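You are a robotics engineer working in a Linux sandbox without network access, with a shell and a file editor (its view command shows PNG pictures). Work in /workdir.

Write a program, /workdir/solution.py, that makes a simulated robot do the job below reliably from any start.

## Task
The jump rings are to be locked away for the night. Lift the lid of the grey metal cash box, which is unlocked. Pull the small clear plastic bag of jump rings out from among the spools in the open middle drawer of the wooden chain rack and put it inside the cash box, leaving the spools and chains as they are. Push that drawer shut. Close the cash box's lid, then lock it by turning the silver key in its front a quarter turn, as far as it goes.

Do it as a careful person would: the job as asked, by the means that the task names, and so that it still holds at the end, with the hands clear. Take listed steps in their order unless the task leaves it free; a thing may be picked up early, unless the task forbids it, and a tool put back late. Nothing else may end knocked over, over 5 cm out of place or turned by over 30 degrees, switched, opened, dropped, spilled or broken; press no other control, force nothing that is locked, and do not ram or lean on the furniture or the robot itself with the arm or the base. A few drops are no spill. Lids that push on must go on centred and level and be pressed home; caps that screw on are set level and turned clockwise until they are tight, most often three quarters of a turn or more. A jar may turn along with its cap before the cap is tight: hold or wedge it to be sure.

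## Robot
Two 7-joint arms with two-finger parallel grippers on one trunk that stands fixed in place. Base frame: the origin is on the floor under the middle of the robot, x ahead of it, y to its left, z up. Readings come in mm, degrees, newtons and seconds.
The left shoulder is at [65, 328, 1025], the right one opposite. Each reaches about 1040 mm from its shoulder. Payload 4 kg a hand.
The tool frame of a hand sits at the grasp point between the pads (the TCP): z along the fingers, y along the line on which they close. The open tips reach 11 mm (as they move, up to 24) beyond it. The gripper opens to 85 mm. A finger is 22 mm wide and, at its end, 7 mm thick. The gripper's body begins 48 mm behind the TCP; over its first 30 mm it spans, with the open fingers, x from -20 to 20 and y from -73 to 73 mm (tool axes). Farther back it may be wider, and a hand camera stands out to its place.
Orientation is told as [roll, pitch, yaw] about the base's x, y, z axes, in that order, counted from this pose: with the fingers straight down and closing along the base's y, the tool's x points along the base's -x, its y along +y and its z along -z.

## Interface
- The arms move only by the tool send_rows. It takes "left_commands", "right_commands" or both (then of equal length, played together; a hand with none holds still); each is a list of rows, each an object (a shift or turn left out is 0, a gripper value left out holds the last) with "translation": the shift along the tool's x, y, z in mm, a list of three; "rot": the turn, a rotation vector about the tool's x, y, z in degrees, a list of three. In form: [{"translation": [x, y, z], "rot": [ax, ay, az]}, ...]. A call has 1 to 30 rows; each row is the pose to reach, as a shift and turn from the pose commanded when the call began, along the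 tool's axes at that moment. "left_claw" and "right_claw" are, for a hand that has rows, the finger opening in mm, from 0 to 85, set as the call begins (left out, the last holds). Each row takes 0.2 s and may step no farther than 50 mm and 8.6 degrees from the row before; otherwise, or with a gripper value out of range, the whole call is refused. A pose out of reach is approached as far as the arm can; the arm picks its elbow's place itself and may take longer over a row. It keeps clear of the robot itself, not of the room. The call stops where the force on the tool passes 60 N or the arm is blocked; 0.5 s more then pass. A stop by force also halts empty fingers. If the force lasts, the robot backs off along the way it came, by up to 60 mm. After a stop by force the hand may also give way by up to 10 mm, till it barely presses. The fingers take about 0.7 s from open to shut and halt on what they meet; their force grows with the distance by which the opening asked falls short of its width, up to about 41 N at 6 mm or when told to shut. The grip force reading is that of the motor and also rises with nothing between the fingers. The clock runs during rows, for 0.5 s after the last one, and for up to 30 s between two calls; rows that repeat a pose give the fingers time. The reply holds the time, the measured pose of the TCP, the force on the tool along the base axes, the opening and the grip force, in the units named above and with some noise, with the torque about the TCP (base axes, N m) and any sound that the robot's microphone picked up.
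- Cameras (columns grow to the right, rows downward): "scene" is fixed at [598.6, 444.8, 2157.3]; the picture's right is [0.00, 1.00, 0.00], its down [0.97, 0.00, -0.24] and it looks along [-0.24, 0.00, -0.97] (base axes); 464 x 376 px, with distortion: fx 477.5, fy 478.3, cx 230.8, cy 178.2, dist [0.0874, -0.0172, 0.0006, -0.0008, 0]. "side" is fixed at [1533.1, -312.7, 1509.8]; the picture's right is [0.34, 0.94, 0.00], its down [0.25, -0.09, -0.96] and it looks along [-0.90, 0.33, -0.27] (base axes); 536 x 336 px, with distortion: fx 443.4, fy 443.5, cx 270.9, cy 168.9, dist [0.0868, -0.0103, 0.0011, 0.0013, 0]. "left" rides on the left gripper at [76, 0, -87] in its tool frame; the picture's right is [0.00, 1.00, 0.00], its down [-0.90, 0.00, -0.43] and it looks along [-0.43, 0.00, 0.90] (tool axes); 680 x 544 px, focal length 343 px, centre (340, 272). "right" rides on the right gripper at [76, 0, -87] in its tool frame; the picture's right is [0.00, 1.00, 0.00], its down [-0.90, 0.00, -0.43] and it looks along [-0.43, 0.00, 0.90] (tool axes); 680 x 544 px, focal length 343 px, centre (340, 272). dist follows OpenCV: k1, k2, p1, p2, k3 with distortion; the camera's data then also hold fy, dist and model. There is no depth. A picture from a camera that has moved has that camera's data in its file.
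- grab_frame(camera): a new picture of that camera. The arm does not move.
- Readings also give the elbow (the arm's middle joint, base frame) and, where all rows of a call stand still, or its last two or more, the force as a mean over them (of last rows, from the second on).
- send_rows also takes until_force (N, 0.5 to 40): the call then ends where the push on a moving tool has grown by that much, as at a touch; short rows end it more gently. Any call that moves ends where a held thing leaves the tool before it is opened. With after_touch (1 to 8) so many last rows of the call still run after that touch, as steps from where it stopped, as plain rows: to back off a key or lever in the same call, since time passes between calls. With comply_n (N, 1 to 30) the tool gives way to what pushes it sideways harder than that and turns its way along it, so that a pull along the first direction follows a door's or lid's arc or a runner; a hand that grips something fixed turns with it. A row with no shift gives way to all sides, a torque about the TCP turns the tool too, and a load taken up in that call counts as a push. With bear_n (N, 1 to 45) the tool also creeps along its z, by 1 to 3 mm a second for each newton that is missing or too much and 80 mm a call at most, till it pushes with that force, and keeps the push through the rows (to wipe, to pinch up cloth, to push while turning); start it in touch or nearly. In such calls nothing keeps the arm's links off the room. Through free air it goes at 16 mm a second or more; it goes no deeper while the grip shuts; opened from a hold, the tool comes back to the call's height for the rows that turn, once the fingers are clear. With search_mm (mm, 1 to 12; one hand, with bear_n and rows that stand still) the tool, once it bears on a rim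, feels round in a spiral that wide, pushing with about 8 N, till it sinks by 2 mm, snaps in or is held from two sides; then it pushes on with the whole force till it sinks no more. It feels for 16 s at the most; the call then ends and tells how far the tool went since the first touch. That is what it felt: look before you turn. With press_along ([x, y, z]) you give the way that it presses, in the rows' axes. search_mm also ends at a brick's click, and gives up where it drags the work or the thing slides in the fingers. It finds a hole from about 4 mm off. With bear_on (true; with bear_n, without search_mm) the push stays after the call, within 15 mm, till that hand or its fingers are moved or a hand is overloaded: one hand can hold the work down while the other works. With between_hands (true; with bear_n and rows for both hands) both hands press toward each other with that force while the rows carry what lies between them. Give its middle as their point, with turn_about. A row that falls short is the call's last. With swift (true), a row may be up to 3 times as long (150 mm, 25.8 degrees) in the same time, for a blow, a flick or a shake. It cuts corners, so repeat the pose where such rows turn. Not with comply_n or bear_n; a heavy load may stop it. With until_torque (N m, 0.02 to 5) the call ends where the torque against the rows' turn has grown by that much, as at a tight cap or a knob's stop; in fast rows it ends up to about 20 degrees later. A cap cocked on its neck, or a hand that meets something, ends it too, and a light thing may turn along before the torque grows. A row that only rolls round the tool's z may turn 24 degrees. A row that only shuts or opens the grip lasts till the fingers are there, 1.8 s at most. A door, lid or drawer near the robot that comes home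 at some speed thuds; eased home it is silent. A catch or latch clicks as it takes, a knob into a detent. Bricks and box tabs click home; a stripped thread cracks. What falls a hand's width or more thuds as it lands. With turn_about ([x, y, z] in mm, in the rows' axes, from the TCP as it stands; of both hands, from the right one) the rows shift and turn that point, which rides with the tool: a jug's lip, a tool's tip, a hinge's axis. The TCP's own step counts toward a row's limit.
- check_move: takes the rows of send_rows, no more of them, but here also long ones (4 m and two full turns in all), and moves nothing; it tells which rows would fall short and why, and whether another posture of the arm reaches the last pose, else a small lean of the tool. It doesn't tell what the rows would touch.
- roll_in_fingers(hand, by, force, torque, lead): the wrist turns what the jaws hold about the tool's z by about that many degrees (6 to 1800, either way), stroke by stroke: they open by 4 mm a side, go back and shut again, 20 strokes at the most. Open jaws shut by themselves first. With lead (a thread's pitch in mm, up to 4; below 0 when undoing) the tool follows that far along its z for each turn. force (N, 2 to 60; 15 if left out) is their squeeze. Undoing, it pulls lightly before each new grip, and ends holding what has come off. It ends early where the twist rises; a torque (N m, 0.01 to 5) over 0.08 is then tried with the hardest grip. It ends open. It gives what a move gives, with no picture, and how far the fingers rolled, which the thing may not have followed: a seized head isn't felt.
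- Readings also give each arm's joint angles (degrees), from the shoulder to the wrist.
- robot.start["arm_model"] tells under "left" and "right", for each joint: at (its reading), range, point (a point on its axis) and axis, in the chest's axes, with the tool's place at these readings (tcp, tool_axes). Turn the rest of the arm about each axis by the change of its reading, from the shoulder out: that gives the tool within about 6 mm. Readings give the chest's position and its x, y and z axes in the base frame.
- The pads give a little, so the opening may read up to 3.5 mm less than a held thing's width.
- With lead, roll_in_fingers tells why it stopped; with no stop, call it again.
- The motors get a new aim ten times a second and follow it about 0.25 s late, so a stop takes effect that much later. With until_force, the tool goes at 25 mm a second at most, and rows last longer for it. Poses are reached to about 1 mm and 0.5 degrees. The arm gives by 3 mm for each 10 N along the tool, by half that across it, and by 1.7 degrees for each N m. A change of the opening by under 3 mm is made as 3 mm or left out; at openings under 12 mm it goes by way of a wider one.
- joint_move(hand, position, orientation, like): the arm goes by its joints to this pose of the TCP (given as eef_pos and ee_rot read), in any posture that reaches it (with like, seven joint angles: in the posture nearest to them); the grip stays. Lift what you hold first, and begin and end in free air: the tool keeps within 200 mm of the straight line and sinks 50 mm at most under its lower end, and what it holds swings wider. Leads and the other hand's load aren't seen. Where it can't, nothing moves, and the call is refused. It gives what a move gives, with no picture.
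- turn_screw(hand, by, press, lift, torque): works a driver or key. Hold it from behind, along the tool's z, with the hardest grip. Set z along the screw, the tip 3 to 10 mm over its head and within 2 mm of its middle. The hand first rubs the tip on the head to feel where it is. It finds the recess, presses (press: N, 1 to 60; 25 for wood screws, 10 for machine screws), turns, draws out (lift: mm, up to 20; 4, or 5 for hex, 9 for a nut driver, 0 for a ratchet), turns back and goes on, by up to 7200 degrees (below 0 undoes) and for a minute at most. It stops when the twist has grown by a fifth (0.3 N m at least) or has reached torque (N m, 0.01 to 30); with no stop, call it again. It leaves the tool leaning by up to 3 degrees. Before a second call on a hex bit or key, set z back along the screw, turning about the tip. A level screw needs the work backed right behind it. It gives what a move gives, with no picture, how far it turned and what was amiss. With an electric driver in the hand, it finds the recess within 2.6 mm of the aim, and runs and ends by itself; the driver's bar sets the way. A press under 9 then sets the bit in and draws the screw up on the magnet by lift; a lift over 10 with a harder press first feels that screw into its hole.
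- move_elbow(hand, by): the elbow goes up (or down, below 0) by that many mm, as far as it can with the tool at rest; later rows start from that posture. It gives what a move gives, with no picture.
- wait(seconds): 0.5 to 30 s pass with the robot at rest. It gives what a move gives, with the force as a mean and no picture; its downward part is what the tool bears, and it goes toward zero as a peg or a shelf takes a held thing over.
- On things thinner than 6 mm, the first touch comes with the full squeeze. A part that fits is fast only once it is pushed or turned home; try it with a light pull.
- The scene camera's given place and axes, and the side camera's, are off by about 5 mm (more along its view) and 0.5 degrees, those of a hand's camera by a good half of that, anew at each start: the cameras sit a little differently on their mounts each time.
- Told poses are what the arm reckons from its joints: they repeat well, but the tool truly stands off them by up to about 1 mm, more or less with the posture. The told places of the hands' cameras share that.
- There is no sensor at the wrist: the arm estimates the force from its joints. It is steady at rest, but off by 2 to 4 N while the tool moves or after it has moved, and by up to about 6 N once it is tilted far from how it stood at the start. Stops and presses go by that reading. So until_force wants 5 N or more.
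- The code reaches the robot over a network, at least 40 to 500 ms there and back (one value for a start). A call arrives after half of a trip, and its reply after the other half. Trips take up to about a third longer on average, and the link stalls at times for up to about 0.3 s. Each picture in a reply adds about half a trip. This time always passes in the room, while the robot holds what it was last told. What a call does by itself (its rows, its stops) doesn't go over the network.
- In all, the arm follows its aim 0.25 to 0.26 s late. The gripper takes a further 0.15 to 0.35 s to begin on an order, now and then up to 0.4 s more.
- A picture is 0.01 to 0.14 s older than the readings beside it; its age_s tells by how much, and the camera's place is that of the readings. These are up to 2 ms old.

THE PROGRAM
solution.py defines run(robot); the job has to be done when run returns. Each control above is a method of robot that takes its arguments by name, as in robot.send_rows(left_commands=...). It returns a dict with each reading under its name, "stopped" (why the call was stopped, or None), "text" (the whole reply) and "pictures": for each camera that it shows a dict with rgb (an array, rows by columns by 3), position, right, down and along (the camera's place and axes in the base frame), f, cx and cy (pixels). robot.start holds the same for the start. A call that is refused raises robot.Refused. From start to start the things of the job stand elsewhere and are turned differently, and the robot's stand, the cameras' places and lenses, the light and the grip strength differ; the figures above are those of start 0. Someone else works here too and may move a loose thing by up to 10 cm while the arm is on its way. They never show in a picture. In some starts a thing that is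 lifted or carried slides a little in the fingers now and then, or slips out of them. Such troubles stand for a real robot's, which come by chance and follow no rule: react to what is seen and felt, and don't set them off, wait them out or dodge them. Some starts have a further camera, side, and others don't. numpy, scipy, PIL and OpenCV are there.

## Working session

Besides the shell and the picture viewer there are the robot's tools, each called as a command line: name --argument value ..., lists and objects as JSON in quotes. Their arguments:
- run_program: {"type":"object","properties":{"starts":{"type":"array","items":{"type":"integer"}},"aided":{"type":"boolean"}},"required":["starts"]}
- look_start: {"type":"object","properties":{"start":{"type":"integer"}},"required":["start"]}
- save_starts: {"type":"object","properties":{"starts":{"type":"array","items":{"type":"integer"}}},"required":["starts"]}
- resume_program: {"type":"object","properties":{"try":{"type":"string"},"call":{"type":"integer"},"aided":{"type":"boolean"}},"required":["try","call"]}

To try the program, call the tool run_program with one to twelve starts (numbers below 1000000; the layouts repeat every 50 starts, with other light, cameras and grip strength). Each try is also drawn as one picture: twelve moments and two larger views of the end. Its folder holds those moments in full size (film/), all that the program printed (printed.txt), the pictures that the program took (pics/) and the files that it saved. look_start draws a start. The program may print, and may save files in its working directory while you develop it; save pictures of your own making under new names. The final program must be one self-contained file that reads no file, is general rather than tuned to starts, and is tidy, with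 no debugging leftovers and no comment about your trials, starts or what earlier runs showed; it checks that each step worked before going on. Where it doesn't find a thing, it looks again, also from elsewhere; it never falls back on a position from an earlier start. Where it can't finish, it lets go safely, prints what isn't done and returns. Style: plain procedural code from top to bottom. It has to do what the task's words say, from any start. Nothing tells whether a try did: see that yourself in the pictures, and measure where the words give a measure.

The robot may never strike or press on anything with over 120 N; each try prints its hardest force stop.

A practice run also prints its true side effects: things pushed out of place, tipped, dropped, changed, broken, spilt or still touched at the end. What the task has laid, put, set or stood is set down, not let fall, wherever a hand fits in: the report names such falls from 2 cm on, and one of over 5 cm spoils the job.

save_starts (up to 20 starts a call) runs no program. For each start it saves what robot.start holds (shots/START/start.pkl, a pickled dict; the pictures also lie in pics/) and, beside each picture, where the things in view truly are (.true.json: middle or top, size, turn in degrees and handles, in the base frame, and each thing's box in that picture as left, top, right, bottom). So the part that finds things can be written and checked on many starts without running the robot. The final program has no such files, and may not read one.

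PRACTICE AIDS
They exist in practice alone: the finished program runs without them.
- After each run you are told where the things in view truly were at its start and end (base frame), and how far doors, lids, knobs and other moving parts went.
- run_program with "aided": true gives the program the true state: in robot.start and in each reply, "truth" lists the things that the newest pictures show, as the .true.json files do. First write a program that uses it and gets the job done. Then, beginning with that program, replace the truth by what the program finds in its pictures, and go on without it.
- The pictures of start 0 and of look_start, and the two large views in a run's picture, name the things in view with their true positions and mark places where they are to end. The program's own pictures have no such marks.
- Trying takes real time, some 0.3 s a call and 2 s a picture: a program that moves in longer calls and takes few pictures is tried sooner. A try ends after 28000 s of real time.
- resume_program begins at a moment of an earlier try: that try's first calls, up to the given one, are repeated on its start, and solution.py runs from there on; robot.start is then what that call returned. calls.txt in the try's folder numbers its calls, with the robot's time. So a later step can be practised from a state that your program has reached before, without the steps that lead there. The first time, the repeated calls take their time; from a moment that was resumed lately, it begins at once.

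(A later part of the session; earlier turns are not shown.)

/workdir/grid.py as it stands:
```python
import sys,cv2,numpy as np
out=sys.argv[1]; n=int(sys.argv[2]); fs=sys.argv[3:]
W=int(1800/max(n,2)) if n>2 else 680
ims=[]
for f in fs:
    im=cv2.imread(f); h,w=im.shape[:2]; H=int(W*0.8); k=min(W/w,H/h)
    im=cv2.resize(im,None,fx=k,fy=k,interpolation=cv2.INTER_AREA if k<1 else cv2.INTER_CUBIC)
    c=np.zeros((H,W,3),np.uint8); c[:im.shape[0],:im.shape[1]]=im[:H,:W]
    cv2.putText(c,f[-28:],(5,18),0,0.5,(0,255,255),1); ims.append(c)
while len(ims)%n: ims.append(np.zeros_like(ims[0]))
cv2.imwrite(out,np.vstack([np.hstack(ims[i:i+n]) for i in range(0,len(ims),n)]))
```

```bash
cd /workdir; f(){ cut -c1-250 runs/008_start$1/printed.txt | sed 's/rack \[[^]]*\]//' | sed -n "/$2/,/$3/p"; }; for s in 47 14; do f $s 'PLAN lay' 'rackshut' | cut -c1-140; done; python grid.py v/a.png 3 runs/008_start{47,12,22}/22*.png runs/008_start{47,12,22}/23*.png
```

```text
PLAN lay_path left (30, -45, 30, (95, 0)) [ 39.  44.  12.  42.   5.  43. -80.]
 33 j l t75 [ 596.9  183.3 1591.9] F [-0.6 -1.7 -1.1] w 0.8 q [ 28  17   2  14  22  82 -60]  dq 3 
 34 j l t78 [ 787.4 -103.4 1155.5] F [ 0.5 -0.3  0.5] w 0.8 q [ 39  44  11  43   5  42 -80]  dq 1 
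   LOOK 13_left_boxlay key 90.0 box [ 750.  -143.     0.6  105. ]  bag [808.0, -130.0, 1126.0] 23.0 46 [1101.0, 1150.0]
 36 s l t81 [ 824.1 -116.9 1026.1] F [ 0.6 -0.1  0.2] w 0.8 q [ 38  53  12  48   4  29 -82]  dq 1 
 37 s l t84 [ 824.7 -117.1 1000.2] F [ 1.2 -0.1  2.5] w 0.8 q [ 39  55  13  50   4  26 -82]  dq 1 
   LOOK 14_left_boxlaid key 90.0 box [ 750.  -143.     0.6  105. ]  bag [845.0, -144.0, 970.0] 23.0 46 [944.0, 995.0]
 39 s l t86 [ 824.7 -117.6 1000.4] F [0.8 0.3 3.1] w 12.0 q [ 39  55  13  50   4  26 -83]  dq 1 
 40 s l t87 [ 825.2 -118.3 1001.4] F [ 2.8 -1.2  3.8] w 27.2 q [ 39  55  14  50   4  26 -83]  dq 0 
 41 s l t89 [ 825.3 -118.2 1002.2] F [ 2.3 -1.7  2.6] w 43.5 q [ 39  55  14  49   5  26 -83]  dq 0 
   LOOK 15_left_boxlet key 90.0 box [ 749.  -143.     1.1  105. ]  bag [842.0, -137.0, 943.0] 19.0 90 [943.0, 944.0]
 43 s l t93 [ 803.5 -106.9 1129.7] F [ 0.3 -0.5 -0.6] w 43.5 q [ 38  47  12  42   3  40 -80]  dq 2 
PLAN <lambda> left (0, 45) [ 52.  48.   4.  22.  31.  80. -49.]
 44 j l t96 [ 656.  -144.6 1193. ] F [ 0.8 -0.8 -2.1] w 43.5 q [ 52  48   4  22  31  80 -49]  dq 1 
   LOOK 16_left_boxover key 90.0 box [ 733.  -136.     1.7  105. ]  bag [825.0, -129.0, 943.0] 20.0 90 [943.0, 944.0]
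PLAN push_path left (-1, 0, 70) [ 42.   6.  -7. 107.  85.  45. -13.]
 46 j l t101 [ 573.1   82.4 1213.8] F [1.  0.5 0.1] w 43.5 q [ 43   6  -5 107  85  45 -13]  dq 2 
 47 s l t103 [ 628.7   82.1 1143.2] F [ 1.5 -1.5 -0.4] w 0.0 q [ 40  16  -2 109 101  40 -31]  dq 0 
   LOOK 17_left_rackpush key 90.0 box [ 733.  -136.     1.7  105. ]  bag [825.0, -129.0, 943.0] 20.0 90 [943.0, 944.0]
 49 s l t107 [ 751.2   81.9 1142.9] F [-2.4 -1.8 -1.3] w 0.0 q [ 32  28   0  91  99  30 -22]  dq 1 
 50 s l t109 [ 772.9   82.2 1143.7] F [-3.1 -0.6 -0.6] w 0.0 q [ 30  30   0  86  95  28 -17]  dq 1 ['heard: click', "stopped in row 8 (left 
 51 s l t111 [ 647.8   81.6 1211.4] F [ 1.4 -0.2 -0.2] w 0.0 q [ 37  13  -4  99  87  38 -12]  dq 2 
PLAN <lambda> left (0, 45) [ 10.  10.  -1.  64.   9.  62. -12.]
 52 j l t116 [ 648.8  258.5 1307.5] F [-0.2 -0.3 -1.4] w 0.0 q [ 10  10  -1  63   9  62 -12]  dq 1 
   LOOK 18_left_rackshut key 90.0 box [ 733.  -136.     1.7  105. ]  bag [825.0, -129.0, 943.0] 20.0 90 [943.0, 944.0]
PLAN lay_path left (60, -45, 5, (95, 45)) [  48.   36.   -5.   52.   24.   51. -115.]
 35 j l t79 [ 411.6  -28.6 1458.6] F [-0.6 -0.2  0.1] w 0.8 q [ 56  -4   1  61  16  64 -86]  dq 1 
 36 j l t82 [ 610.3 -203.4 1162.6] F [-0.8  0.8  0.2] w 0.8 q [  49   36   -3   52   22   51 -114]  dq 2 
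   LOOK 13_left_boxlay key 90.0 box [ 564.  -279.    -5.8  105. ]  bag [632.0, -227.0, 1131.0] 36.0 50 [1104.0, 1158.0]
 38 s l t84 [ 641.6 -220.1 1028. ] F [-2.1  0.7  0.2] w 0.8 q [  50   43    2   63   24   33 -120]  dq 1 
 39 s l t86 [ 641.6 -220.4 1002.4] F [-1.1 -0.6  0.3] w 0.8 q [  50   44    2   65   26   30 -123]  dq 1 
   LOOK 14_left_boxlaid key 90.0 box [ 564.  -279.    -5.8  105. ]  bag [663.0, -243.0, 971.0] 36.0 50 [944.0, 997.0]
 41 s l t87 [ 641.6 -220.4 1002. ] F [-0.7 -0.2  0.3] w 12.0 q [  50   44    2   65   26   30 -123]  dq 0 
 42 s l t89 [ 641.7 -220.3 1003. ] F [-0.3 -0.5  0.6] w 28.0 q [  50   44    2   65   26   30 -123]  dq 0 
 43 s l t90 [ 642.1 -220.4 1004.6] F [ 1.6 -1.2  2.3] w 43.6 q [  50   44    2   65   26   30 -123]  dq 0 
   LOOK 15_left_boxlet key 90.0 box [ 563.  -279.    -5.8  105. ]  bag [658.0, -241.0, 943.0] 27.0 90 [943.0, 944.0]
 45 s l t93 [ 622.3 -210.9 1133.5] F [-0.6 -0.5 -1.2] w 44.0 q [  49   38   -2   53   21   48 -114]  dq 1 
PLAN <lambda> left (-25, 45) [ 59.  24.   0.  66.  25.  52. -37.]
 46 j l t98 [ 495.3 -196.7 1193.7] F [ 0.2 -0.7  0.4] w 44.0 q [ 59  24   0  66  25  52 -37]  dq 0 
   LOOK 16_left_boxover key 90.0 box [ 554. -277.   -4.  105.]  bag [647.0, -236.0, 943.0] 29.0 90 [943.0, 944.0]
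PLAN push_path left (-1, 0, 30) [ 45.  12. -26.  69.  33.  89.  23.]
 48 j l t103 [ 383.8  -17.6 1226.1] F [ 0.5 -0.8 -0.2] w 44.0 q [ 46  12 -24  69  33  88  24]  dq 1 
 49 s l t104 [ 439.4  -18.  1155.4] F [-0.6  0.8  0.6] w 0.0 q [ 41  15 -22  77  33  76  23]  dq 0 
   LOOK 17_left_rackpush key 90.0 box [ 554. -277.   -4.  105.]  bag [647.0, -236.0, 943.0] 29.0 90 [943.0, 944.0]
 51 s l t108 [ 562.2  -18.  1156.9] F [-2.5  1.9  0.2] w 0.0 q [ 34  26 -20  61  32  75  36]  dq 0 
 52 s l t110 [ 579.6  -18.5 1157.1] F [-4.7  1.9  2.1] w 0.0 q [ 33  29 -20  57  32  76  38]  dq 2 ['heard: click', "stopped in row 8 (left 
 53 s l t112 [ 458.9  -17.6 1223.2] F [ 0.1  0.6 -2.1] w 0.0 q [ 41  17 -22  62  32  86  31]  dq 1 
PLAN <lambda> left (0, 45) [ 44.  -8.  -0.  83.  31.  73. -45.]
 54 j l t117 [ 449.4  159.1 1307.3] F [-1.  -0.2 -0.6] w 0.0 q [ 40  -8  -4  82  30  73 -44]  dq 5 
   LOOK 18_left_rackshut key 90.0 box [ 554. -277.   -4.  105.]  bag [647.0, -236.0, 943.0] 29.0 90 [943.0, 944.0]
```

View /workdir/v/a.png

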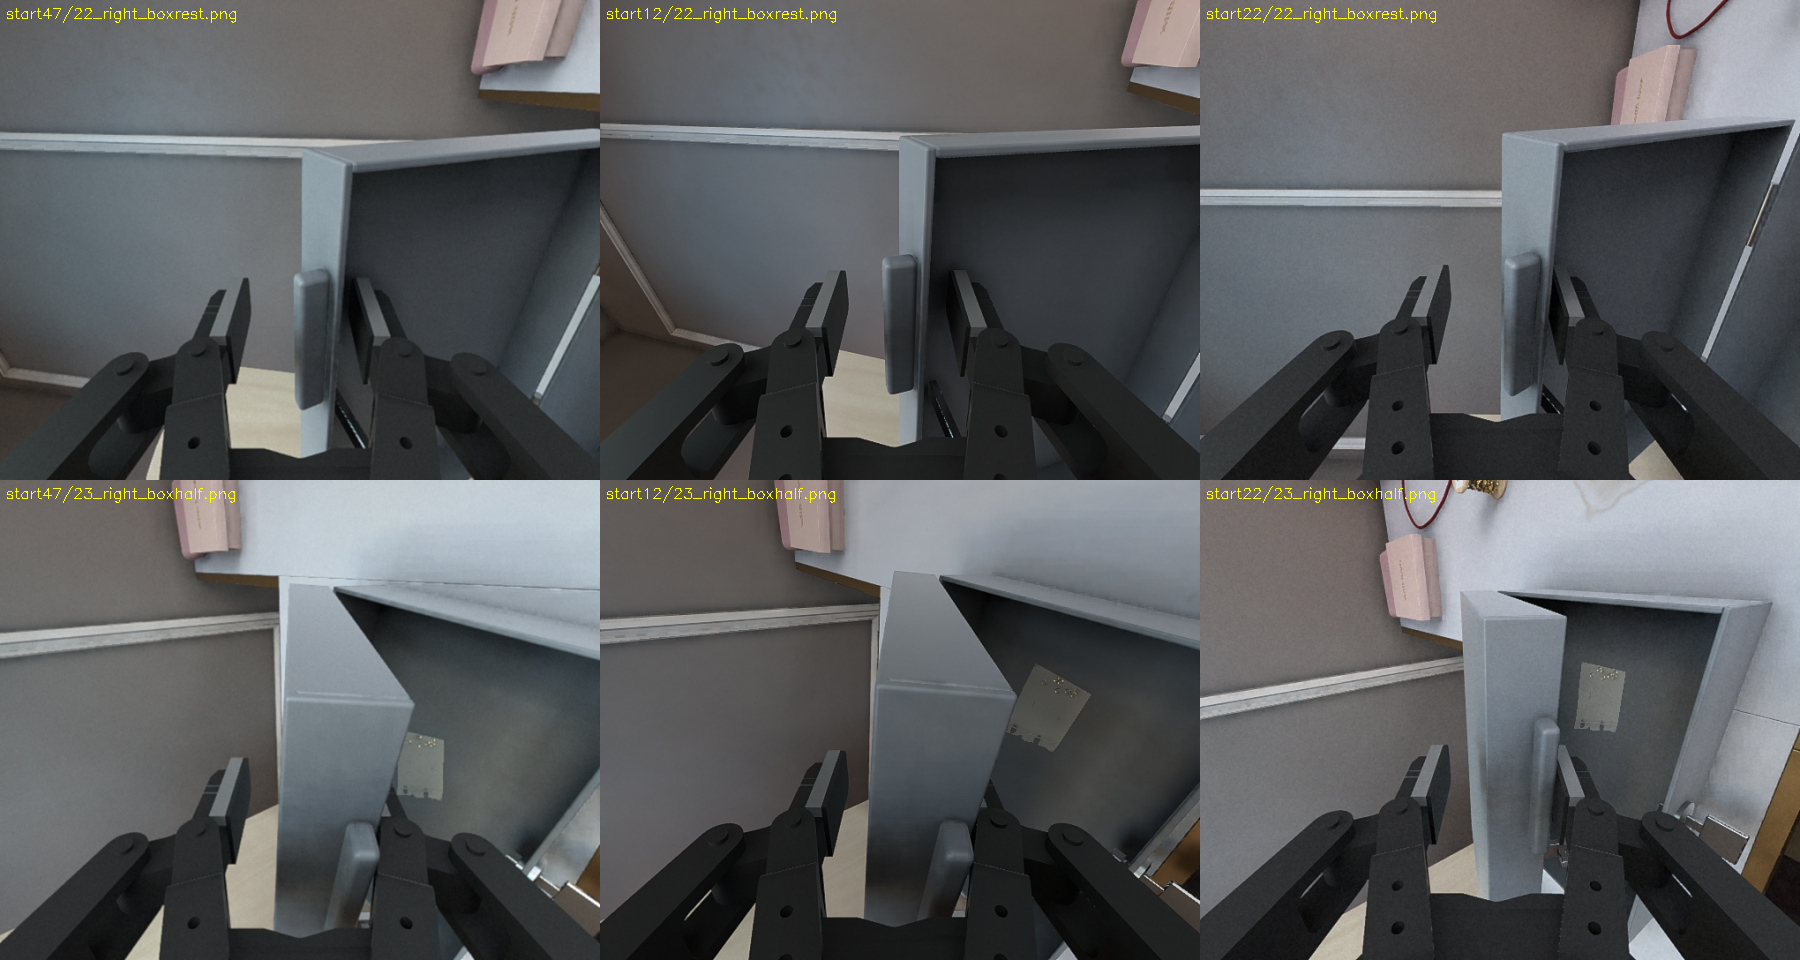

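```bash
cd /workdir; ls; wc -l src/*; cat src/a_base.py src/b_arm.py
```

```text
crop.py
e1.py
e2.py
e3.py
geo.py
grid.py
ident.py
kin.py
lib0.py
lib1.py
mont.py
pics
runs
shots
simplan.py
solution.py
src
start0
t1.py
tab.py
truth.py
v
   69 src/a_base.py
  198 src/b_arm.py
   93 src/d_paths.py
  126 src/e_job.py
   34 src/x_log.py
   26 src/y_truth.py
  546 total
"""Lock the bag of jump rings away in the cash box.

Lengths are in mm and angles in degrees. A pose is a pair (position, rotation matrix).
Box frame: on the table under the key, x into the box, y to the left.
Rack frame: on the table under the open drawer, x into the rack, y to the left.
"""
import itertools

import cv2
import numpy as np
from scipy.spatial.transform import Rotation

HANDS = ('left', 'right')
DOWN = np.diag([-1.0, 1.0, -1.0])
TABLE = 940.0
PARK = np.array([0.0, -35.0, 0.0, 65.0, 0.0, 95.0, 0.0])

HINGE = np.array([169.0, 0.0, 54.0])
LID_OPEN = 105.0
LIP_Y = -60.0
LIP_EDGE = (-9.0, 57.0)
RIM_EDGE = (4.0, 55.0)
KEY_HEAD = np.array([-23.0, 0.0, 30.0])
DRAWER_TRAVEL = 125.0
BAG_WIDTH, BAG_HEIGHT = 42.0, 63.0

world = {}


class GiveUp(Exception):
    """A step can't be finished."""


# ---------------------------------------------------------------- geometry

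def turn(axis, degrees):
    return Rotation.from_rotvec(np.radians(degrees) * np.eye(3)['xyz'.index(axis)]).as_matrix()


def aim(heading, tilt, roll=0.0):
    """Tool axes that point down, tilted forward along the heading, with the camera on top at roll 0."""
    return turn('z', heading) @ turn('y', -tilt) @ turn('z', 180) @ DOWN @ turn('z', roll)


def tip_length(opening):
    """How far the finger tips reach beyond the TCP."""
    return 24 + 57.15 * (np.sqrt(1 - (opening / 114.3 - 0.103) ** 2) - 0.9947)


def frame(place):
    """The pose of a thing that stands on the table at (x, y, yaw)."""
    return np.array([place[0], place[1], TABLE]), turn('z', place[2])


def placed(place, poses):
    """Poses in a thing's frame, told in the base frame."""
    origin, axes = frame(place)
    return [(origin + axes @ np.asarray(p, float), axes @ R) for p, R in poses]


def subdivide(start, poses, step, swing):
    """Poses along the way, at most a step and a swing apart."""
    out = []
    for (p, R), (q, Q) in zip([start] + poses, poses):
        spin = Rotation.from_matrix(R.T @ Q).as_rotvec()
        n = int(np.ceil(max(1, np.linalg.norm(q - p) / step, np.degrees(np.linalg.norm(spin)) / swing)))
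        out += [(p + (q - p) * k, R @ Rotation.from_rotvec(spin * k).as_matrix()) for k in np.arange(1, n + 1) / n]
    return out


# ---------------------------------------------------------------- the arms

def tool_pose(hand):
    reading = world['reading']
    R = Rotation.from_euler('xyz', reading[hand + '_ee_rot'], degrees=True).as_matrix() @ DOWN
    return np.array(reading[hand + '_eef_pos'], float), R


def joints(hand):
    return np.array(world['reading'][hand + '_joint angles'], float)


def opening(hand):
    return world['reading'][hand + '_width']


def forward(hand, q):
    """Joint points, joint axes, TCP and tool axes for a stack of postures."""
    model = world['model'][hand]
    R = np.tile(np.eye(3), (len(q), 1, 1))
    shift = np.tile(np.array(world['reading']['chest position'], float), (len(q), 1))
    points, axes = [], []
    for i, (point, axis) in enumerate(zip(np.array(model['point']), np.array(model['axis']))):
        points.append(R @ point + shift)
        axes.append(R @ axis)
        R = R @ Rotation.from_rotvec(np.outer(np.radians(q[:, i] - model['at'][i]), axis)).as_matrix()
        shift = points[-1] - R @ point
    return np.stack(points, 1), np.stack(axes, 1), R @ model['tcp'] + shift, R @ np.array(model['tool_axes']).T


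def solve(hand, q, pose, rounds):
    """Move a stack of postures to a pose with the least joint motion; also gives how far each falls short."""
    low, high = np.array(world['model'][hand]['range']).T
    for _ in range(rounds):
        points, axes, p, R = forward(hand, q)
        error = np.hstack([pose[0] - p, 300 * Rotation.from_matrix(pose[1] @ R.transpose(0, 2, 1)).as_rotvec()])
        J = np.concatenate([np.cross(axes, p[:, None] - points), 300 * axes], 2)
        step = (J @ np.linalg.solve(J.transpose(0, 2, 1) @ J + 25 * np.eye(6), error[..., None]))[..., 0]
        step /= np.maximum(1, np.abs(step).max(1, keepdims=True) / 0.4)
        q = np.clip(q + np.degrees(step), low, high)
    return q, np.linalg.norm(error, axis=1)


def arm_balls(hand, q, fingers):
    """Balls (centres, radii) that cover the arm from above the shoulder on."""
    points, _, p, R = forward(hand, q)
    shoulder, elbow, wrist = points[:, 1], points[:, 3], points[:, 5]
    links = [shoulder + (elbow - shoulder) * k for k in (0.35, 0.55, 0.8, 1)]
    links += [elbow + (wrist - elbow) * k for k in (0.25, 0.5, 0.75, 1)]
    tool = [(0, 0, -260, 50), (0, 0, -210, 46), (0, 0, -160, 46), (0, 0, -115, 38),
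            (80, 0, -97, 28), (58, 0, -185, 32), (-50, 0, -125, 20)]
    if fingers:
        tool += [(0, 45, -55, 30), (0, -45, -55, 30), (0, 30, -5, 25), (0, -30, -5, 25), (0, 0, 10, 20)]
        tool += [(*corner, 10) for corner in world.get('held', ())]
    tool = np.array(tool, float)
    centres = np.concatenate([np.stack(links, 1), p[:, None] + tool[:, :3] @ R.transpose(0, 2, 1)], 1)
    return centres, np.r_[np.full(len(links), 55.0), tool[:, 3]]


def blocks(moving):
    """What the arms must keep off, as (pose, low corner, high corner), but for the part that is being moved."""
    base = (np.zeros(3), np.eye(3))
    out = [(base, (-2000, -2000, 0), (2000, 2000, TABLE - 15)), (base, (-70, -45, 0), (60, 45, 1620)),
           (base, (-70, -75, 1480), (110, 75, 1620))]
    if 'rack' in world:
        rack = frame(world['rack'])
        shut = DRAWER_TRAVEL - world['rack'][3] * (moving != 'drawer')
        out += [(rack, (75, -205, 0), (330, 205, 250)), (rack, (100, -205, 250), (330, 205, 395)),
                (rack, (20, -205, 0), (75, 205, 110)), (rack, (shut - 60, -187, 105), (110, 187, 185)),
                (rack, (shut - 35, -187, 185), (shut - 19, 187, 230)),
                (rack, (shut - 50, 170, 185), (shut - 10, 187, 240)),
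                (rack, (shut - 50, -187, 185), (shut - 10, -170, 240)),
                (rack, (30, 205, 0), (330, 480, 480)), (rack, (-2000, 480, 0), (330, 2000, 2000)),
                (rack, (380, -2000, 0), (2000, 2000, 2000))]
    if 'box' in world:
        box = frame(world['box'])
        out += [(box, (0, -125, 0), (4, 125, 54)), (box, (165, -125, 0), (169, 125, 54)),
                (box, (0, -125, 0), (169, -121, 54)), (box, (0, 121, 0), (169, 125, 54))]
        if moving != 'lid':
            hinge, = placed(world['box'], [(HINGE, turn('y', world['box'][3]))])
            out.append((hinge, (-178, -125, 0), (0, 125, 29)))
    return out


def clearance(hand, q, fingers=False, moving=None):
    """The least distance from the arm to the room and to the other arm, for each posture."""
    centres, radii = arm_balls(hand, q, fingers)
    other = HANDS[hand == 'left']
    others, other_radii = arm_balls(other, PARK[None], True)
    gaps = [(np.linalg.norm(centres[:, :, None] - others[0], axis=3) - other_radii).min(2) - 25]
    for (origin, axes), low, high in blocks(moving):
        local = (centres - origin) @ axes
        gaps.append(np.linalg.norm(local - np.clip(local, low, high), axis=2))
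    return (np.min(gaps, 0) - radii).min(1)


def rate(hand, path, moving):
    """The best posture in which to begin a path, and its cost."""
    low, high = np.array(world['model'][hand]['range']).T
    shoulder = forward(hand, PARK[None])[0][0, 1]
    dx, dy, _ = path[0][0] - 200 * path[0][1][:, 2] - shoulder
    upright = np.array([np.degrees(np.arctan2(dy, dx)) * (1 if hand == 'right' else -1), 10, 0, 90, 0, 45, 0])
    scatter = np.random.default_rng(0).uniform(-1, 1, (40, 7)) * (70, 45, 70, 35, 80, 70, 110)
    first, short = solve(hand, np.clip(upright + scatter * np.linspace(0, 1.3, 40)[:, None], low, high), path[0], 22)
    track = [first]
    for pose in subdivide(path[0], path[1:], 45, 14):
        q, miss = solve(hand, track[-1], pose, 3)
        track.append(q)
        short = np.maximum(short, miss)
    track = np.array(track)
    room = clearance(hand, track.reshape(-1, 7), moving=moving).reshape(track.shape[:2]).min(0)
    slack = np.minimum(track - low, high - track).min(0)
    cost = 50 * short + 60 * (np.maximum(0, 1 - slack / (40, 30, 40, 20, 40, 20, 40)) ** 2).sum(1)
    cost += np.maximum(0, 35 - room) ** 2 / 15 + 400 * (room < 0)
    cost += np.abs(first - upright)[:, [0, 2, 4]] @ (0.05, 0.1, 0.04)
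    cost += np.abs(np.diff(track, axis=0)).max((0, 2), initial=0) / 3
    return first[cost.argmin()], cost.min()


def plan(path_of, options, hands=HANDS, moving=None):
    """Choose the hand, option and posture that suit a path best. Options are (extra cost, arguments)."""
    best = (400, None)
    for extra, option in sorted(options, key=lambda o: o[0]):
        for hand in hands:
            if extra < best[0]:
                q, cost = rate(hand, path_of(*option), moving)
                cost += 8 * (hand != world.get('busy', hand))
                if cost + extra < best[0]:
                    best = (cost + extra, (hand, option, q))
    if best[1] is None:
        raise GiveUp('it is out of reach')
    return best[1]


def travel(hand, goal):
    """Go through free air to a posture, by the clearest of many routes; tells whether it came to no stop."""
    start = joints(hand)
    detours = np.random.default_rng(0).uniform(-1, 1, (80, 7)) * (20, 30, 20, 30, 15, 35, 0) - (0, 15, 0, 0, 0, 0, 0)
    vias = (start + goal) / 2 + detours * np.linspace(0, 1.3, 80)[:, None]
    vias = np.clip(vias, *(np.array(world['model'][hand]['range']) + (5, -5)).T)
    lines = np.concatenate([np.linspace(start, vias, 12), np.linspace(vias, goal, 12)])
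    room = np.minimum(clearance(hand, lines.reshape(-1, 7), fingers=True).reshape(24, -1), 50)
    choice = np.argmax(room.min(0) + room.mean(0) - np.linspace(0, 8, 80) - 5 * (np.arange(80) > 0))
    route = [start, vias[choice], goal] if choice else [start, goal]
    return all(np.abs(b - a).max() < 2 or joint_leg(hand, a, b, 3) for a, b in zip(route, route[1:]))


def joint_leg(hand, a, b, splits):
    """One straight move in joint space, in halves where the robot refuses it whole."""
    robot = world['robot']
    _, _, p, R = forward(hand, b[None])
    angles = Rotation.from_matrix(R[0] @ DOWN).as_euler('xyz', degrees=True)
    try:
        world['reading'] = robot.joint_move(hand=hand, position=p[0].tolist(), orientation=angles.tolist(),
                                            like=b.tolist())
    except robot.Refused:
        if not splits:
            raise GiveUp('the arm finds no way')
        return joint_leg(hand, a, (a + b) / 2, splits - 1) and joint_leg(hand, (a + b) / 2, b, splits - 1)
    return not world['reading']['stopped']


def move(hand, poses, claw=None, step=35.0, swing=7.0, **limits):
    """Follow poses in straight lines; tells whether the hand got to the last one."""
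    way = subdivide(tool_pose(hand), poses, step, swing)
    while way:
        p, R = tool_pose(hand)
        rows = [{'translation': (R.T @ (q - p)).tolist(),
                 'rot': Rotation.from_matrix(R.T @ Q).as_rotvec(degrees=True).tolist()} for q, Q in way[:30]]
        order = {hand + '_commands': rows, **limits}
        if claw is not None:
            order[hand + '_claw'], claw = claw, None
        world['reading'] = world['robot'].send_rows(**order)
        done = len(rows)
        if world['reading']['stopped']:
            if 'held' in world or 'left the tool' not in world['reading']['text']:
                return False
            done = 1 + int(np.argmin([np.linalg.norm(q - tool_pose(hand)[0]) for q, _ in way[:30]]))
        way = subdivide(tool_pose(hand), way[done:], 45, 8.4)
    return np.linalg.norm(tool_pose(hand)[0] - poses[-1][0]) < 6


def grip(hand, claw):
    move(hand, [tool_pose(hand)], claw)
    return opening(hand)


def stand_by(path_of, options, hands=HANDS, moving=None):
    """Bring the hand that suits a path best to the path's first pose, with the other arm parked."""
    hand, option, posture = plan(path_of, options, hands, moving)
    if world.get('busy', hand) != hand and not travel(world['busy'], PARK):
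        raise GiveUp('an arm was stopped on its way')
    world['busy'] = hand
    if not travel(hand, posture) and 'held' not in world:
        raise GiveUp('an arm was stopped on its way')
    return hand, option
```

```bash
cd /workdir; cat src/d_paths.py src/e_job.py src/x_log.py src/y_truth.py
```

```text
# ---------------------------------------------------------------- paths of the hand

def view_path(place, target, distance, heading, tilt):
    """A pose from which the hand's camera has a thing's point in the clear part of its picture."""
    R = aim(heading, tilt)
    camera = np.array(target) - distance * aim(heading, tilt - 14)[:, 2]
    return placed(place, [(camera - R @ (76, 0, -87), R)])


def lid_pose(angle, slant, edge, depth, gap):
    """The lower pad against an edge of the lid, its tip a depth beyond; slant is the tool's tilt to the lid."""
    R = aim(0, slant - angle, 90)
    contact = HINGE + turn('y', angle) @ (np.array([edge[0], LIP_Y, edge[1]]) - HINGE)
    upward = turn('y', angle - slant)[:, 0]
    return contact + upward * gap / 2 - R[:, 2] * (tip_length(gap) - depth), R


def lift_path(last_tilt):
    """Hover, stand before the lip, slip a finger under it, raise the lid past its balance and draw back."""
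    path = [lid_pose(0, 50, (-50, 150), 8, 50), lid_pose(0, 50, (-28, 62), 8, 50),
            lid_pose(0, 50, (-20, 53.5), 8, 50), lid_pose(0, 50, (-8.5, 53.5), 8, 50)]
    path += [lid_pose(a, a + np.interp(a, (20, 90), (50, last_tilt)), (-8.5, 57), 8.5, 50) for a in range(0, 91, 3)]
    return placed(world['box'], path + [(path[-1][0] + (-110, 0, 15), path[-1][1])])


def pinch_path(tilt, ahead, depth, roll):
    """Hover, stand over the bag, lower the pads round its top edge, draw it out and lift it clear."""
    heading = world['bag'][3]
    R = aim(heading, tilt, roll)
    corner = world['bag'][:3] + turn('z', heading) @ (ahead, 0, -depth)
    tcp = corner + 11 * R[:, 0] - 24 * R[:, 2]
    drawn = aim(heading, tilt + 9 * (tilt > 45), roll)
    back = turn('z', heading)[:, 0] * (-25 if tilt < 45 else -70)
    return [(tcp + back + (0, 0, 90), drawn), (tcp + back / 5 + (0, 0, depth + 14), R), (tcp, R),
            (tcp + 24 * (R - drawn)[:, 2] + (0, 0, 56), drawn), (tcp + back + (0, 0, 125), drawn)]


def lay_path(heading, lean, tilt, spot):
    """Hover, bring the leaning bag down till it all but meets the box's floor, and draw back."""
    R = turn('z', heading) @ turn('x', lean) @ aim(0, tilt)
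    corners = world['held'] @ R.T
    tcp = np.array([*(spot - corners.mean(0)[:2]), 4.5 - corners[:, 2].min()])
    away = -R[:, 2] * (1, 1, 0.4)
    return placed(world['box'], [(tcp - 50 * R[:, 2] + (0, 0, 125), R), (tcp + (0, 0, 25), R), (tcp, R),
                                 (tcp + 28 * away, R), (tcp + 28 * away + (0, 0, 125), R)])


def push_path(side, heading, tilt):
    """Hover, stand before a cheek of the drawer, push it nearly and then fully home, and draw back."""
    R = aim(heading, tilt, 90)
    shut = DRAWER_TRAVEL - world['rack'][3]
    stops = ((shut - 75, 70), (shut - 20, 0), (DRAWER_TRAVEL - 22, 0), (DRAWER_TRAVEL + 8, 0), (0, 70))
    return placed(world['rack'], [(np.array([x - 50, side * 177, 195 + z]) - 24 * R[:, 2], R) for x, z in stops])


def lower_paths(slant):
    """The stages of closing the lid: it is pinched at its front wall, then handed over to the lower finger."""
    rest = 59
    stages = [[lid_pose(LID_OPEN, slant, (-25, 55), -90, 16)],
              [lid_pose(LID_OPEN, slant, RIM_EDGE, -28, 16)],
              [lid_pose(LID_OPEN, slant, RIM_EDGE, 15, 16)],
              [lid_pose(a, slant, RIM_EDGE, 15, 16) for a in np.linspace(LID_OPEN, 65, 15)],
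              [lid_pose(rest, s, RIM_EDGE, 29, 44) for s in range(145, 99, -5)]
              + [lid_pose(rest - 4, 100, RIM_EDGE, 8, 44)]
              + [lid_pose(a, np.interp(a, (30, rest - 4), (82, 100)), RIM_EDGE, 8, 44) for a in range(rest - 8, 26, -4)],
              [lid_pose(24, 74, LIP_EDGE, 7.5, 44)] + [lid_pose(a, a + 50, LIP_EDGE, 7.5, 44) for a in range(22, -2, -1)],
              [lid_pose(0, 50, (-28, 54), 7.5, 44), lid_pose(0, 50, (-50, 150), 7.5, 44)]]
    return [placed(world['box'], stage) for stage in stages]


def key_path(first, last, depth, tilt):
    """Hover, stand off the key, take its head between the pads, swing it through, and draw back."""
    path = []
    for angle, back in [(first / 2, 135), (first, 40)] + [(a, 0) for a in np.linspace(first, last, 15)] \
            + [(last, 30), (last / 2, 135)]:
        R = turn('x', angle) @ aim(0, tilt)
        path.append((KEY_HEAD - R[:, 2] * (24 - depth + back), R))
    return placed(world['box'], path)


VIEWS = [(abs(heading) / 6 + abs(tilt - 45) / 3, (heading, tilt))
         for heading in (0, -25, 25, -50, 50) for tilt in (30, 45, 60)]
LIFTS = [(0, (50,)), (4, (62,)), (10, (72,))]
PINCHES = [(0, (30, -10, 15, 0)), (8, (40, -5, 13, 0)), (40, (50, 10, 10, 0)), (80, (58, 18, 8, 8))]
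LAYS = [(abs(heading) / 15 + tilt / 10, (heading, lean, tilt, spot))
        for heading in (0, -30, 30, -60, 60) for lean in (-45, 45) for tilt in (5, 30)
        for spot in ((95, 0), (95, 45), (95, -45))]
PUSHES = [(abs(heading) / 2 + (70 - tilt) / 4 + 4 * (side > 0), (side, heading, tilt))
          for side in (-1, 1) for heading in (0, -20, 20) for tilt in (70, 50, 30)]
LOWERS = [(0, (155,)), (3, (163,)), (8, (170,)), (8, (148,))]
TURNS = [(0, (30,)), (6, (20,)), (6, (42,)), (15, (10,))]


# ---------------------------------------------------------------- the steps

def park_arms():
    """Draw both hands back from the bench and fold the arms, cameras on top."""
    for hand in HANDS:
        p, R = tool_pose(hand)
        move(hand, [(p + (-80, 0, 80), R)])
        if not joint_leg(hand, joints(hand), PARK, 3):
            raise GiveUp('an arm was stopped on its way')


def inspect_box(hands=HANDS):
    hand, _ = stand_by(lambda *o: view_path(world['box'], (85, 0, 60), 360, *o), VIEWS, hands)
    look_box(hand, 'over')
    return hand


def open_lid():
    for _ in range(3):
        inspect_box()
        if world['box'][3] > 95:
            return
        hand, option = stand_by(lift_path, LIFTS, moving='lid')
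        move(hand, lift_path(*option)[1:2], claw=50)
        look_box(hand, 'lip')
        path = lift_path(*option)
        move(hand, path[1:4], step=10)
        move(hand, path[4:], step=25)
    raise GiveUp('the lid stays down')


def stow_bag():
    hand, _ = stand_by(lambda *o: view_path(world['rack'], (30, 0, 200), 300, *o), VIEWS, ('left',))
    look_rack(hand, 'over')
    hand, option = stand_by(pinch_path, PINCHES)
    grip(hand, 22)
    look_rack(hand, 'hover')
    move(hand, pinch_path(*option)[1:2])
    look_rack(hand, 'near')
    path = pinch_path(*option)
    move(hand, path[2:3], step=5, until_force=12)
    look_rack(hand, 'at')
    grip(hand, 0)
    p, R = tool_pose(hand)
    corners = [(x * BAG_WIDTH / 2, 0, -z * BAG_HEIGHT) for x in (-1, 1) for z in (0, 1)]
    world['held'] = (world['bag'][:3] + corners @ turn('z', world['bag'][3]).T - p) @ R
    move(hand, path[3:4], step=6)
    move(hand, path[4:], step=20)
    look_rack(hand, 'lifted')
    hand, option = stand_by(lay_path, LAYS, (hand,))
    look_box(hand, 'lay')
    path = lay_path(*option)
    move(hand, path[1:2], step=25)
    move(hand, path[2:3], step=5)
    look_box(hand, 'laid')
    del world['held']
    for claw in (12, 28, 44):
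        grip(hand, claw)
    look_box(hand, 'let')
    move(hand, path[3:], step=20)
    inspect_box()


def shut_drawer():
    hand, option = stand_by(push_path, PUSHES, moving='drawer')
    path = push_path(*option)
    move(hand, path[1:2], claw=0)
    look_rack(hand, 'push')
    move(hand, path[2:3], step=10)
    move(hand, path[3:4], step=4, until_force=15)
    move(hand, path[4:])
    world['rack'][3] = 0
    hand, _ = stand_by(lambda *o: view_path(world['rack'], (90, 0, 200), 330, *o), VIEWS, (hand,))
    look_rack(hand, 'shut')


def close_lid():
    inspect_box()
    hand, option = stand_by(lambda slant: sum(lower_paths(slant), []), LOWERS, moving='lid')
    move(hand, lower_paths(*option)[1], claw=34)
    look_box(hand, 'rim')
    stages = lower_paths(*option)
    move(hand, stages[1] + stages[2], step=10)
    grip(hand, 9)
    move(hand, stages[3])
    look_box(hand, 'pinched')
    for claw in (23, 30, 44):
        grip(hand, claw)
    look_box(hand, 'rest', False)
    move(hand, stages[4], step=10)
    look_box(hand, 'half')
    stages = lower_paths(*option)
    move(hand, stages[5], step=10)
    look_box(hand, 'down')
    move(hand, stages[6], step=20)
    world['box'][3] = 0


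def lock_box():
    for first, last, depth, claw in ((0, 42, 6, 34), (-22, 3, 10, 30)):
        hand, option = stand_by(lambda tilt: key_path(first, last, depth, tilt), TURNS)
        grip(hand, claw)
        look_box(hand, 'keyhover')
        move(hand, key_path(first, last, depth, *option)[1:2])
        look_box(hand, 'key')
        path = key_path(first, last, depth, *option)
        move(hand, path[1:3], step=10)
        grip(hand, 0)
        move(hand, path[3:-2])
        look_box(hand, 'turned')
        grip(hand, 30 if last > 20 else 20)
        move(hand, path[-2:])
    inspect_box()


def run(robot):
    world.update(robot=robot, reading=robot.start, model=robot.start['arm_model'])
    park_arms()
    survey()
    open_lid()
    stow_bag()
    shut_drawer()
    close_lid()
    lock_box()
    travel(world['busy'], PARK)

# ---- development overlay: logging
import pickle, time
np.set_printoptions(precision=1, suppress=True, linewidth=220)
class Logged:
    def __init__(s, robot): s.r = robot; s.start = robot.start; s.Refused = robot.Refused; s.n = 0
    def __getattr__(s, name):
        def call(**kw):
            h = kw.get('hand') or ('left' if 'left_commands' in kw else 'right')
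            try: r = getattr(s.r, name)(**kw)
            except s.Refused as e:
                print('REFUSED', name, e); raise
            s.n += 1
            if name in ('send_rows', 'joint_move'):
                ex = [l[:200] for l in r['text'].split('\n') if not l.startswith(('left_', 'right_', 'clock', 'chest')) and 'joints allow' not in l]
                pred = ''
                if name == 'joint_move': pred = ' dq %.0f' % np.abs(np.array(kw['like']) - r[h + '_joint angles']).max()
                elif 'reading' in world:
                    p, R = tool_pose(h); q = joints(h)[None]
                    for row in kw[h + '_commands']: q, _ = solve(h, q, (p + R @ row['translation'], R @ Rotation.from_rotvec(row['rot'], degrees=True).as_matrix()), 3)
                    pred = ' dq %.0f' % np.abs(q[0] - r[h + '_joint angles']).max()
                print('%3d %s %s t%.0f' % (s.n, name[0], h[0], r['clock']), np.array(r[h + '_eef_pos']), 'F', np.array(r[h + '_contact_force']), 'w', r[h + '_width'], 'q', np.round(r[h + '_joint angles']).astype(int), pred, ex or '')
            return r
        return call
_run, _plan = run, plan
def run(robot): _run(Logged(robot))
def plan(path_of, options, hands=HANDS, moving=None):
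    out = _plan(path_of, options, hands, moving); print('PLAN', path_of.__name__, out[0], out[1], out[2].round()); return out
COUNT = [0]
def keep(reply, cam, tag):
    COUNT[0] += 1; name = '%02d_%s_%s' % (COUNT[0], cam, tag); p = dict(reply['pictures'][cam])
    cv2.imwrite(name + '.png', p.pop('rgb')[:, :, ::-1])
    pickle.dump((p, {k: v for k, v in reply.items() if k != 'pictures'}, {k: v for k, v in world.items() if k in ('box', 'rack', 'bag', 'held')}), open(name + '.pkl', 'wb'))
    return name

# ---- development overlay: true places instead of vision
def true_places(r, update=True):
    T = {t['name']: t for t in r['truth']}; out = []
    if 'cash box lid' in T:
        l = T['cash box lid']; yaw = np.degrees(np.arctan2(-l['axis'][0], l['axis'][1]))
        box = np.array([*(np.array(l['pivot']) - turn('z', yaw) @ HINGE)[:2], yaw, l['now']])
        if 'cash box key' in T:
            k = np.array(T['cash box key']['pivot']); d = l['pivot'] - k; box[2] = (yaw + np.degrees(np.arctan2(d[1], d[0]))) / 2; box[:2] = k[:2]; out += ['key', T['cash box key']['now']]
        if update: world['box'] = box
        out += ['box', box]
    if 'middle chain drawer' in T:
        dr = T['middle chain drawer']; a = np.degrees(np.arctan2(-dr['axis'][1], -dr['axis'][0]))
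        world['rack'] = np.array([*(dr['centre'] + np.array(dr['axis']) * (125 - dr['now']))[:2], a, dr['now']]); out += ['rack', world['rack']]
    if 'small bag of jump rings' in T:
        g = T['small bag of jump rings']; out += ['bag', g['centre'], g.get('yaw'), g.get('tilt'), g.get('foot_top_z')]
        if 'bag' not in world and 'rack' in world:
            o, A = frame(world['rack']); world['bag'] = np.r_[o + A @ (39.3, 40.7, 203), world['rack'][2] + 31]
    return out
def look(cam, tag, update=True):
    r = world['robot'].grab_frame(camera=cam); name = keep(r, cam, tag); print('   LOOK', name, *true_places(r, update))
def look_box(hand, tag, update=True): look(hand, 'box' + tag, update)
def look_rack(hand, tag): look(hand, 'rack' + tag)
def survey():
    true_places(world['robot'].start)
    for cam in ('scene', 'side', 'left', 'right'): look(cam, 'survey')
```

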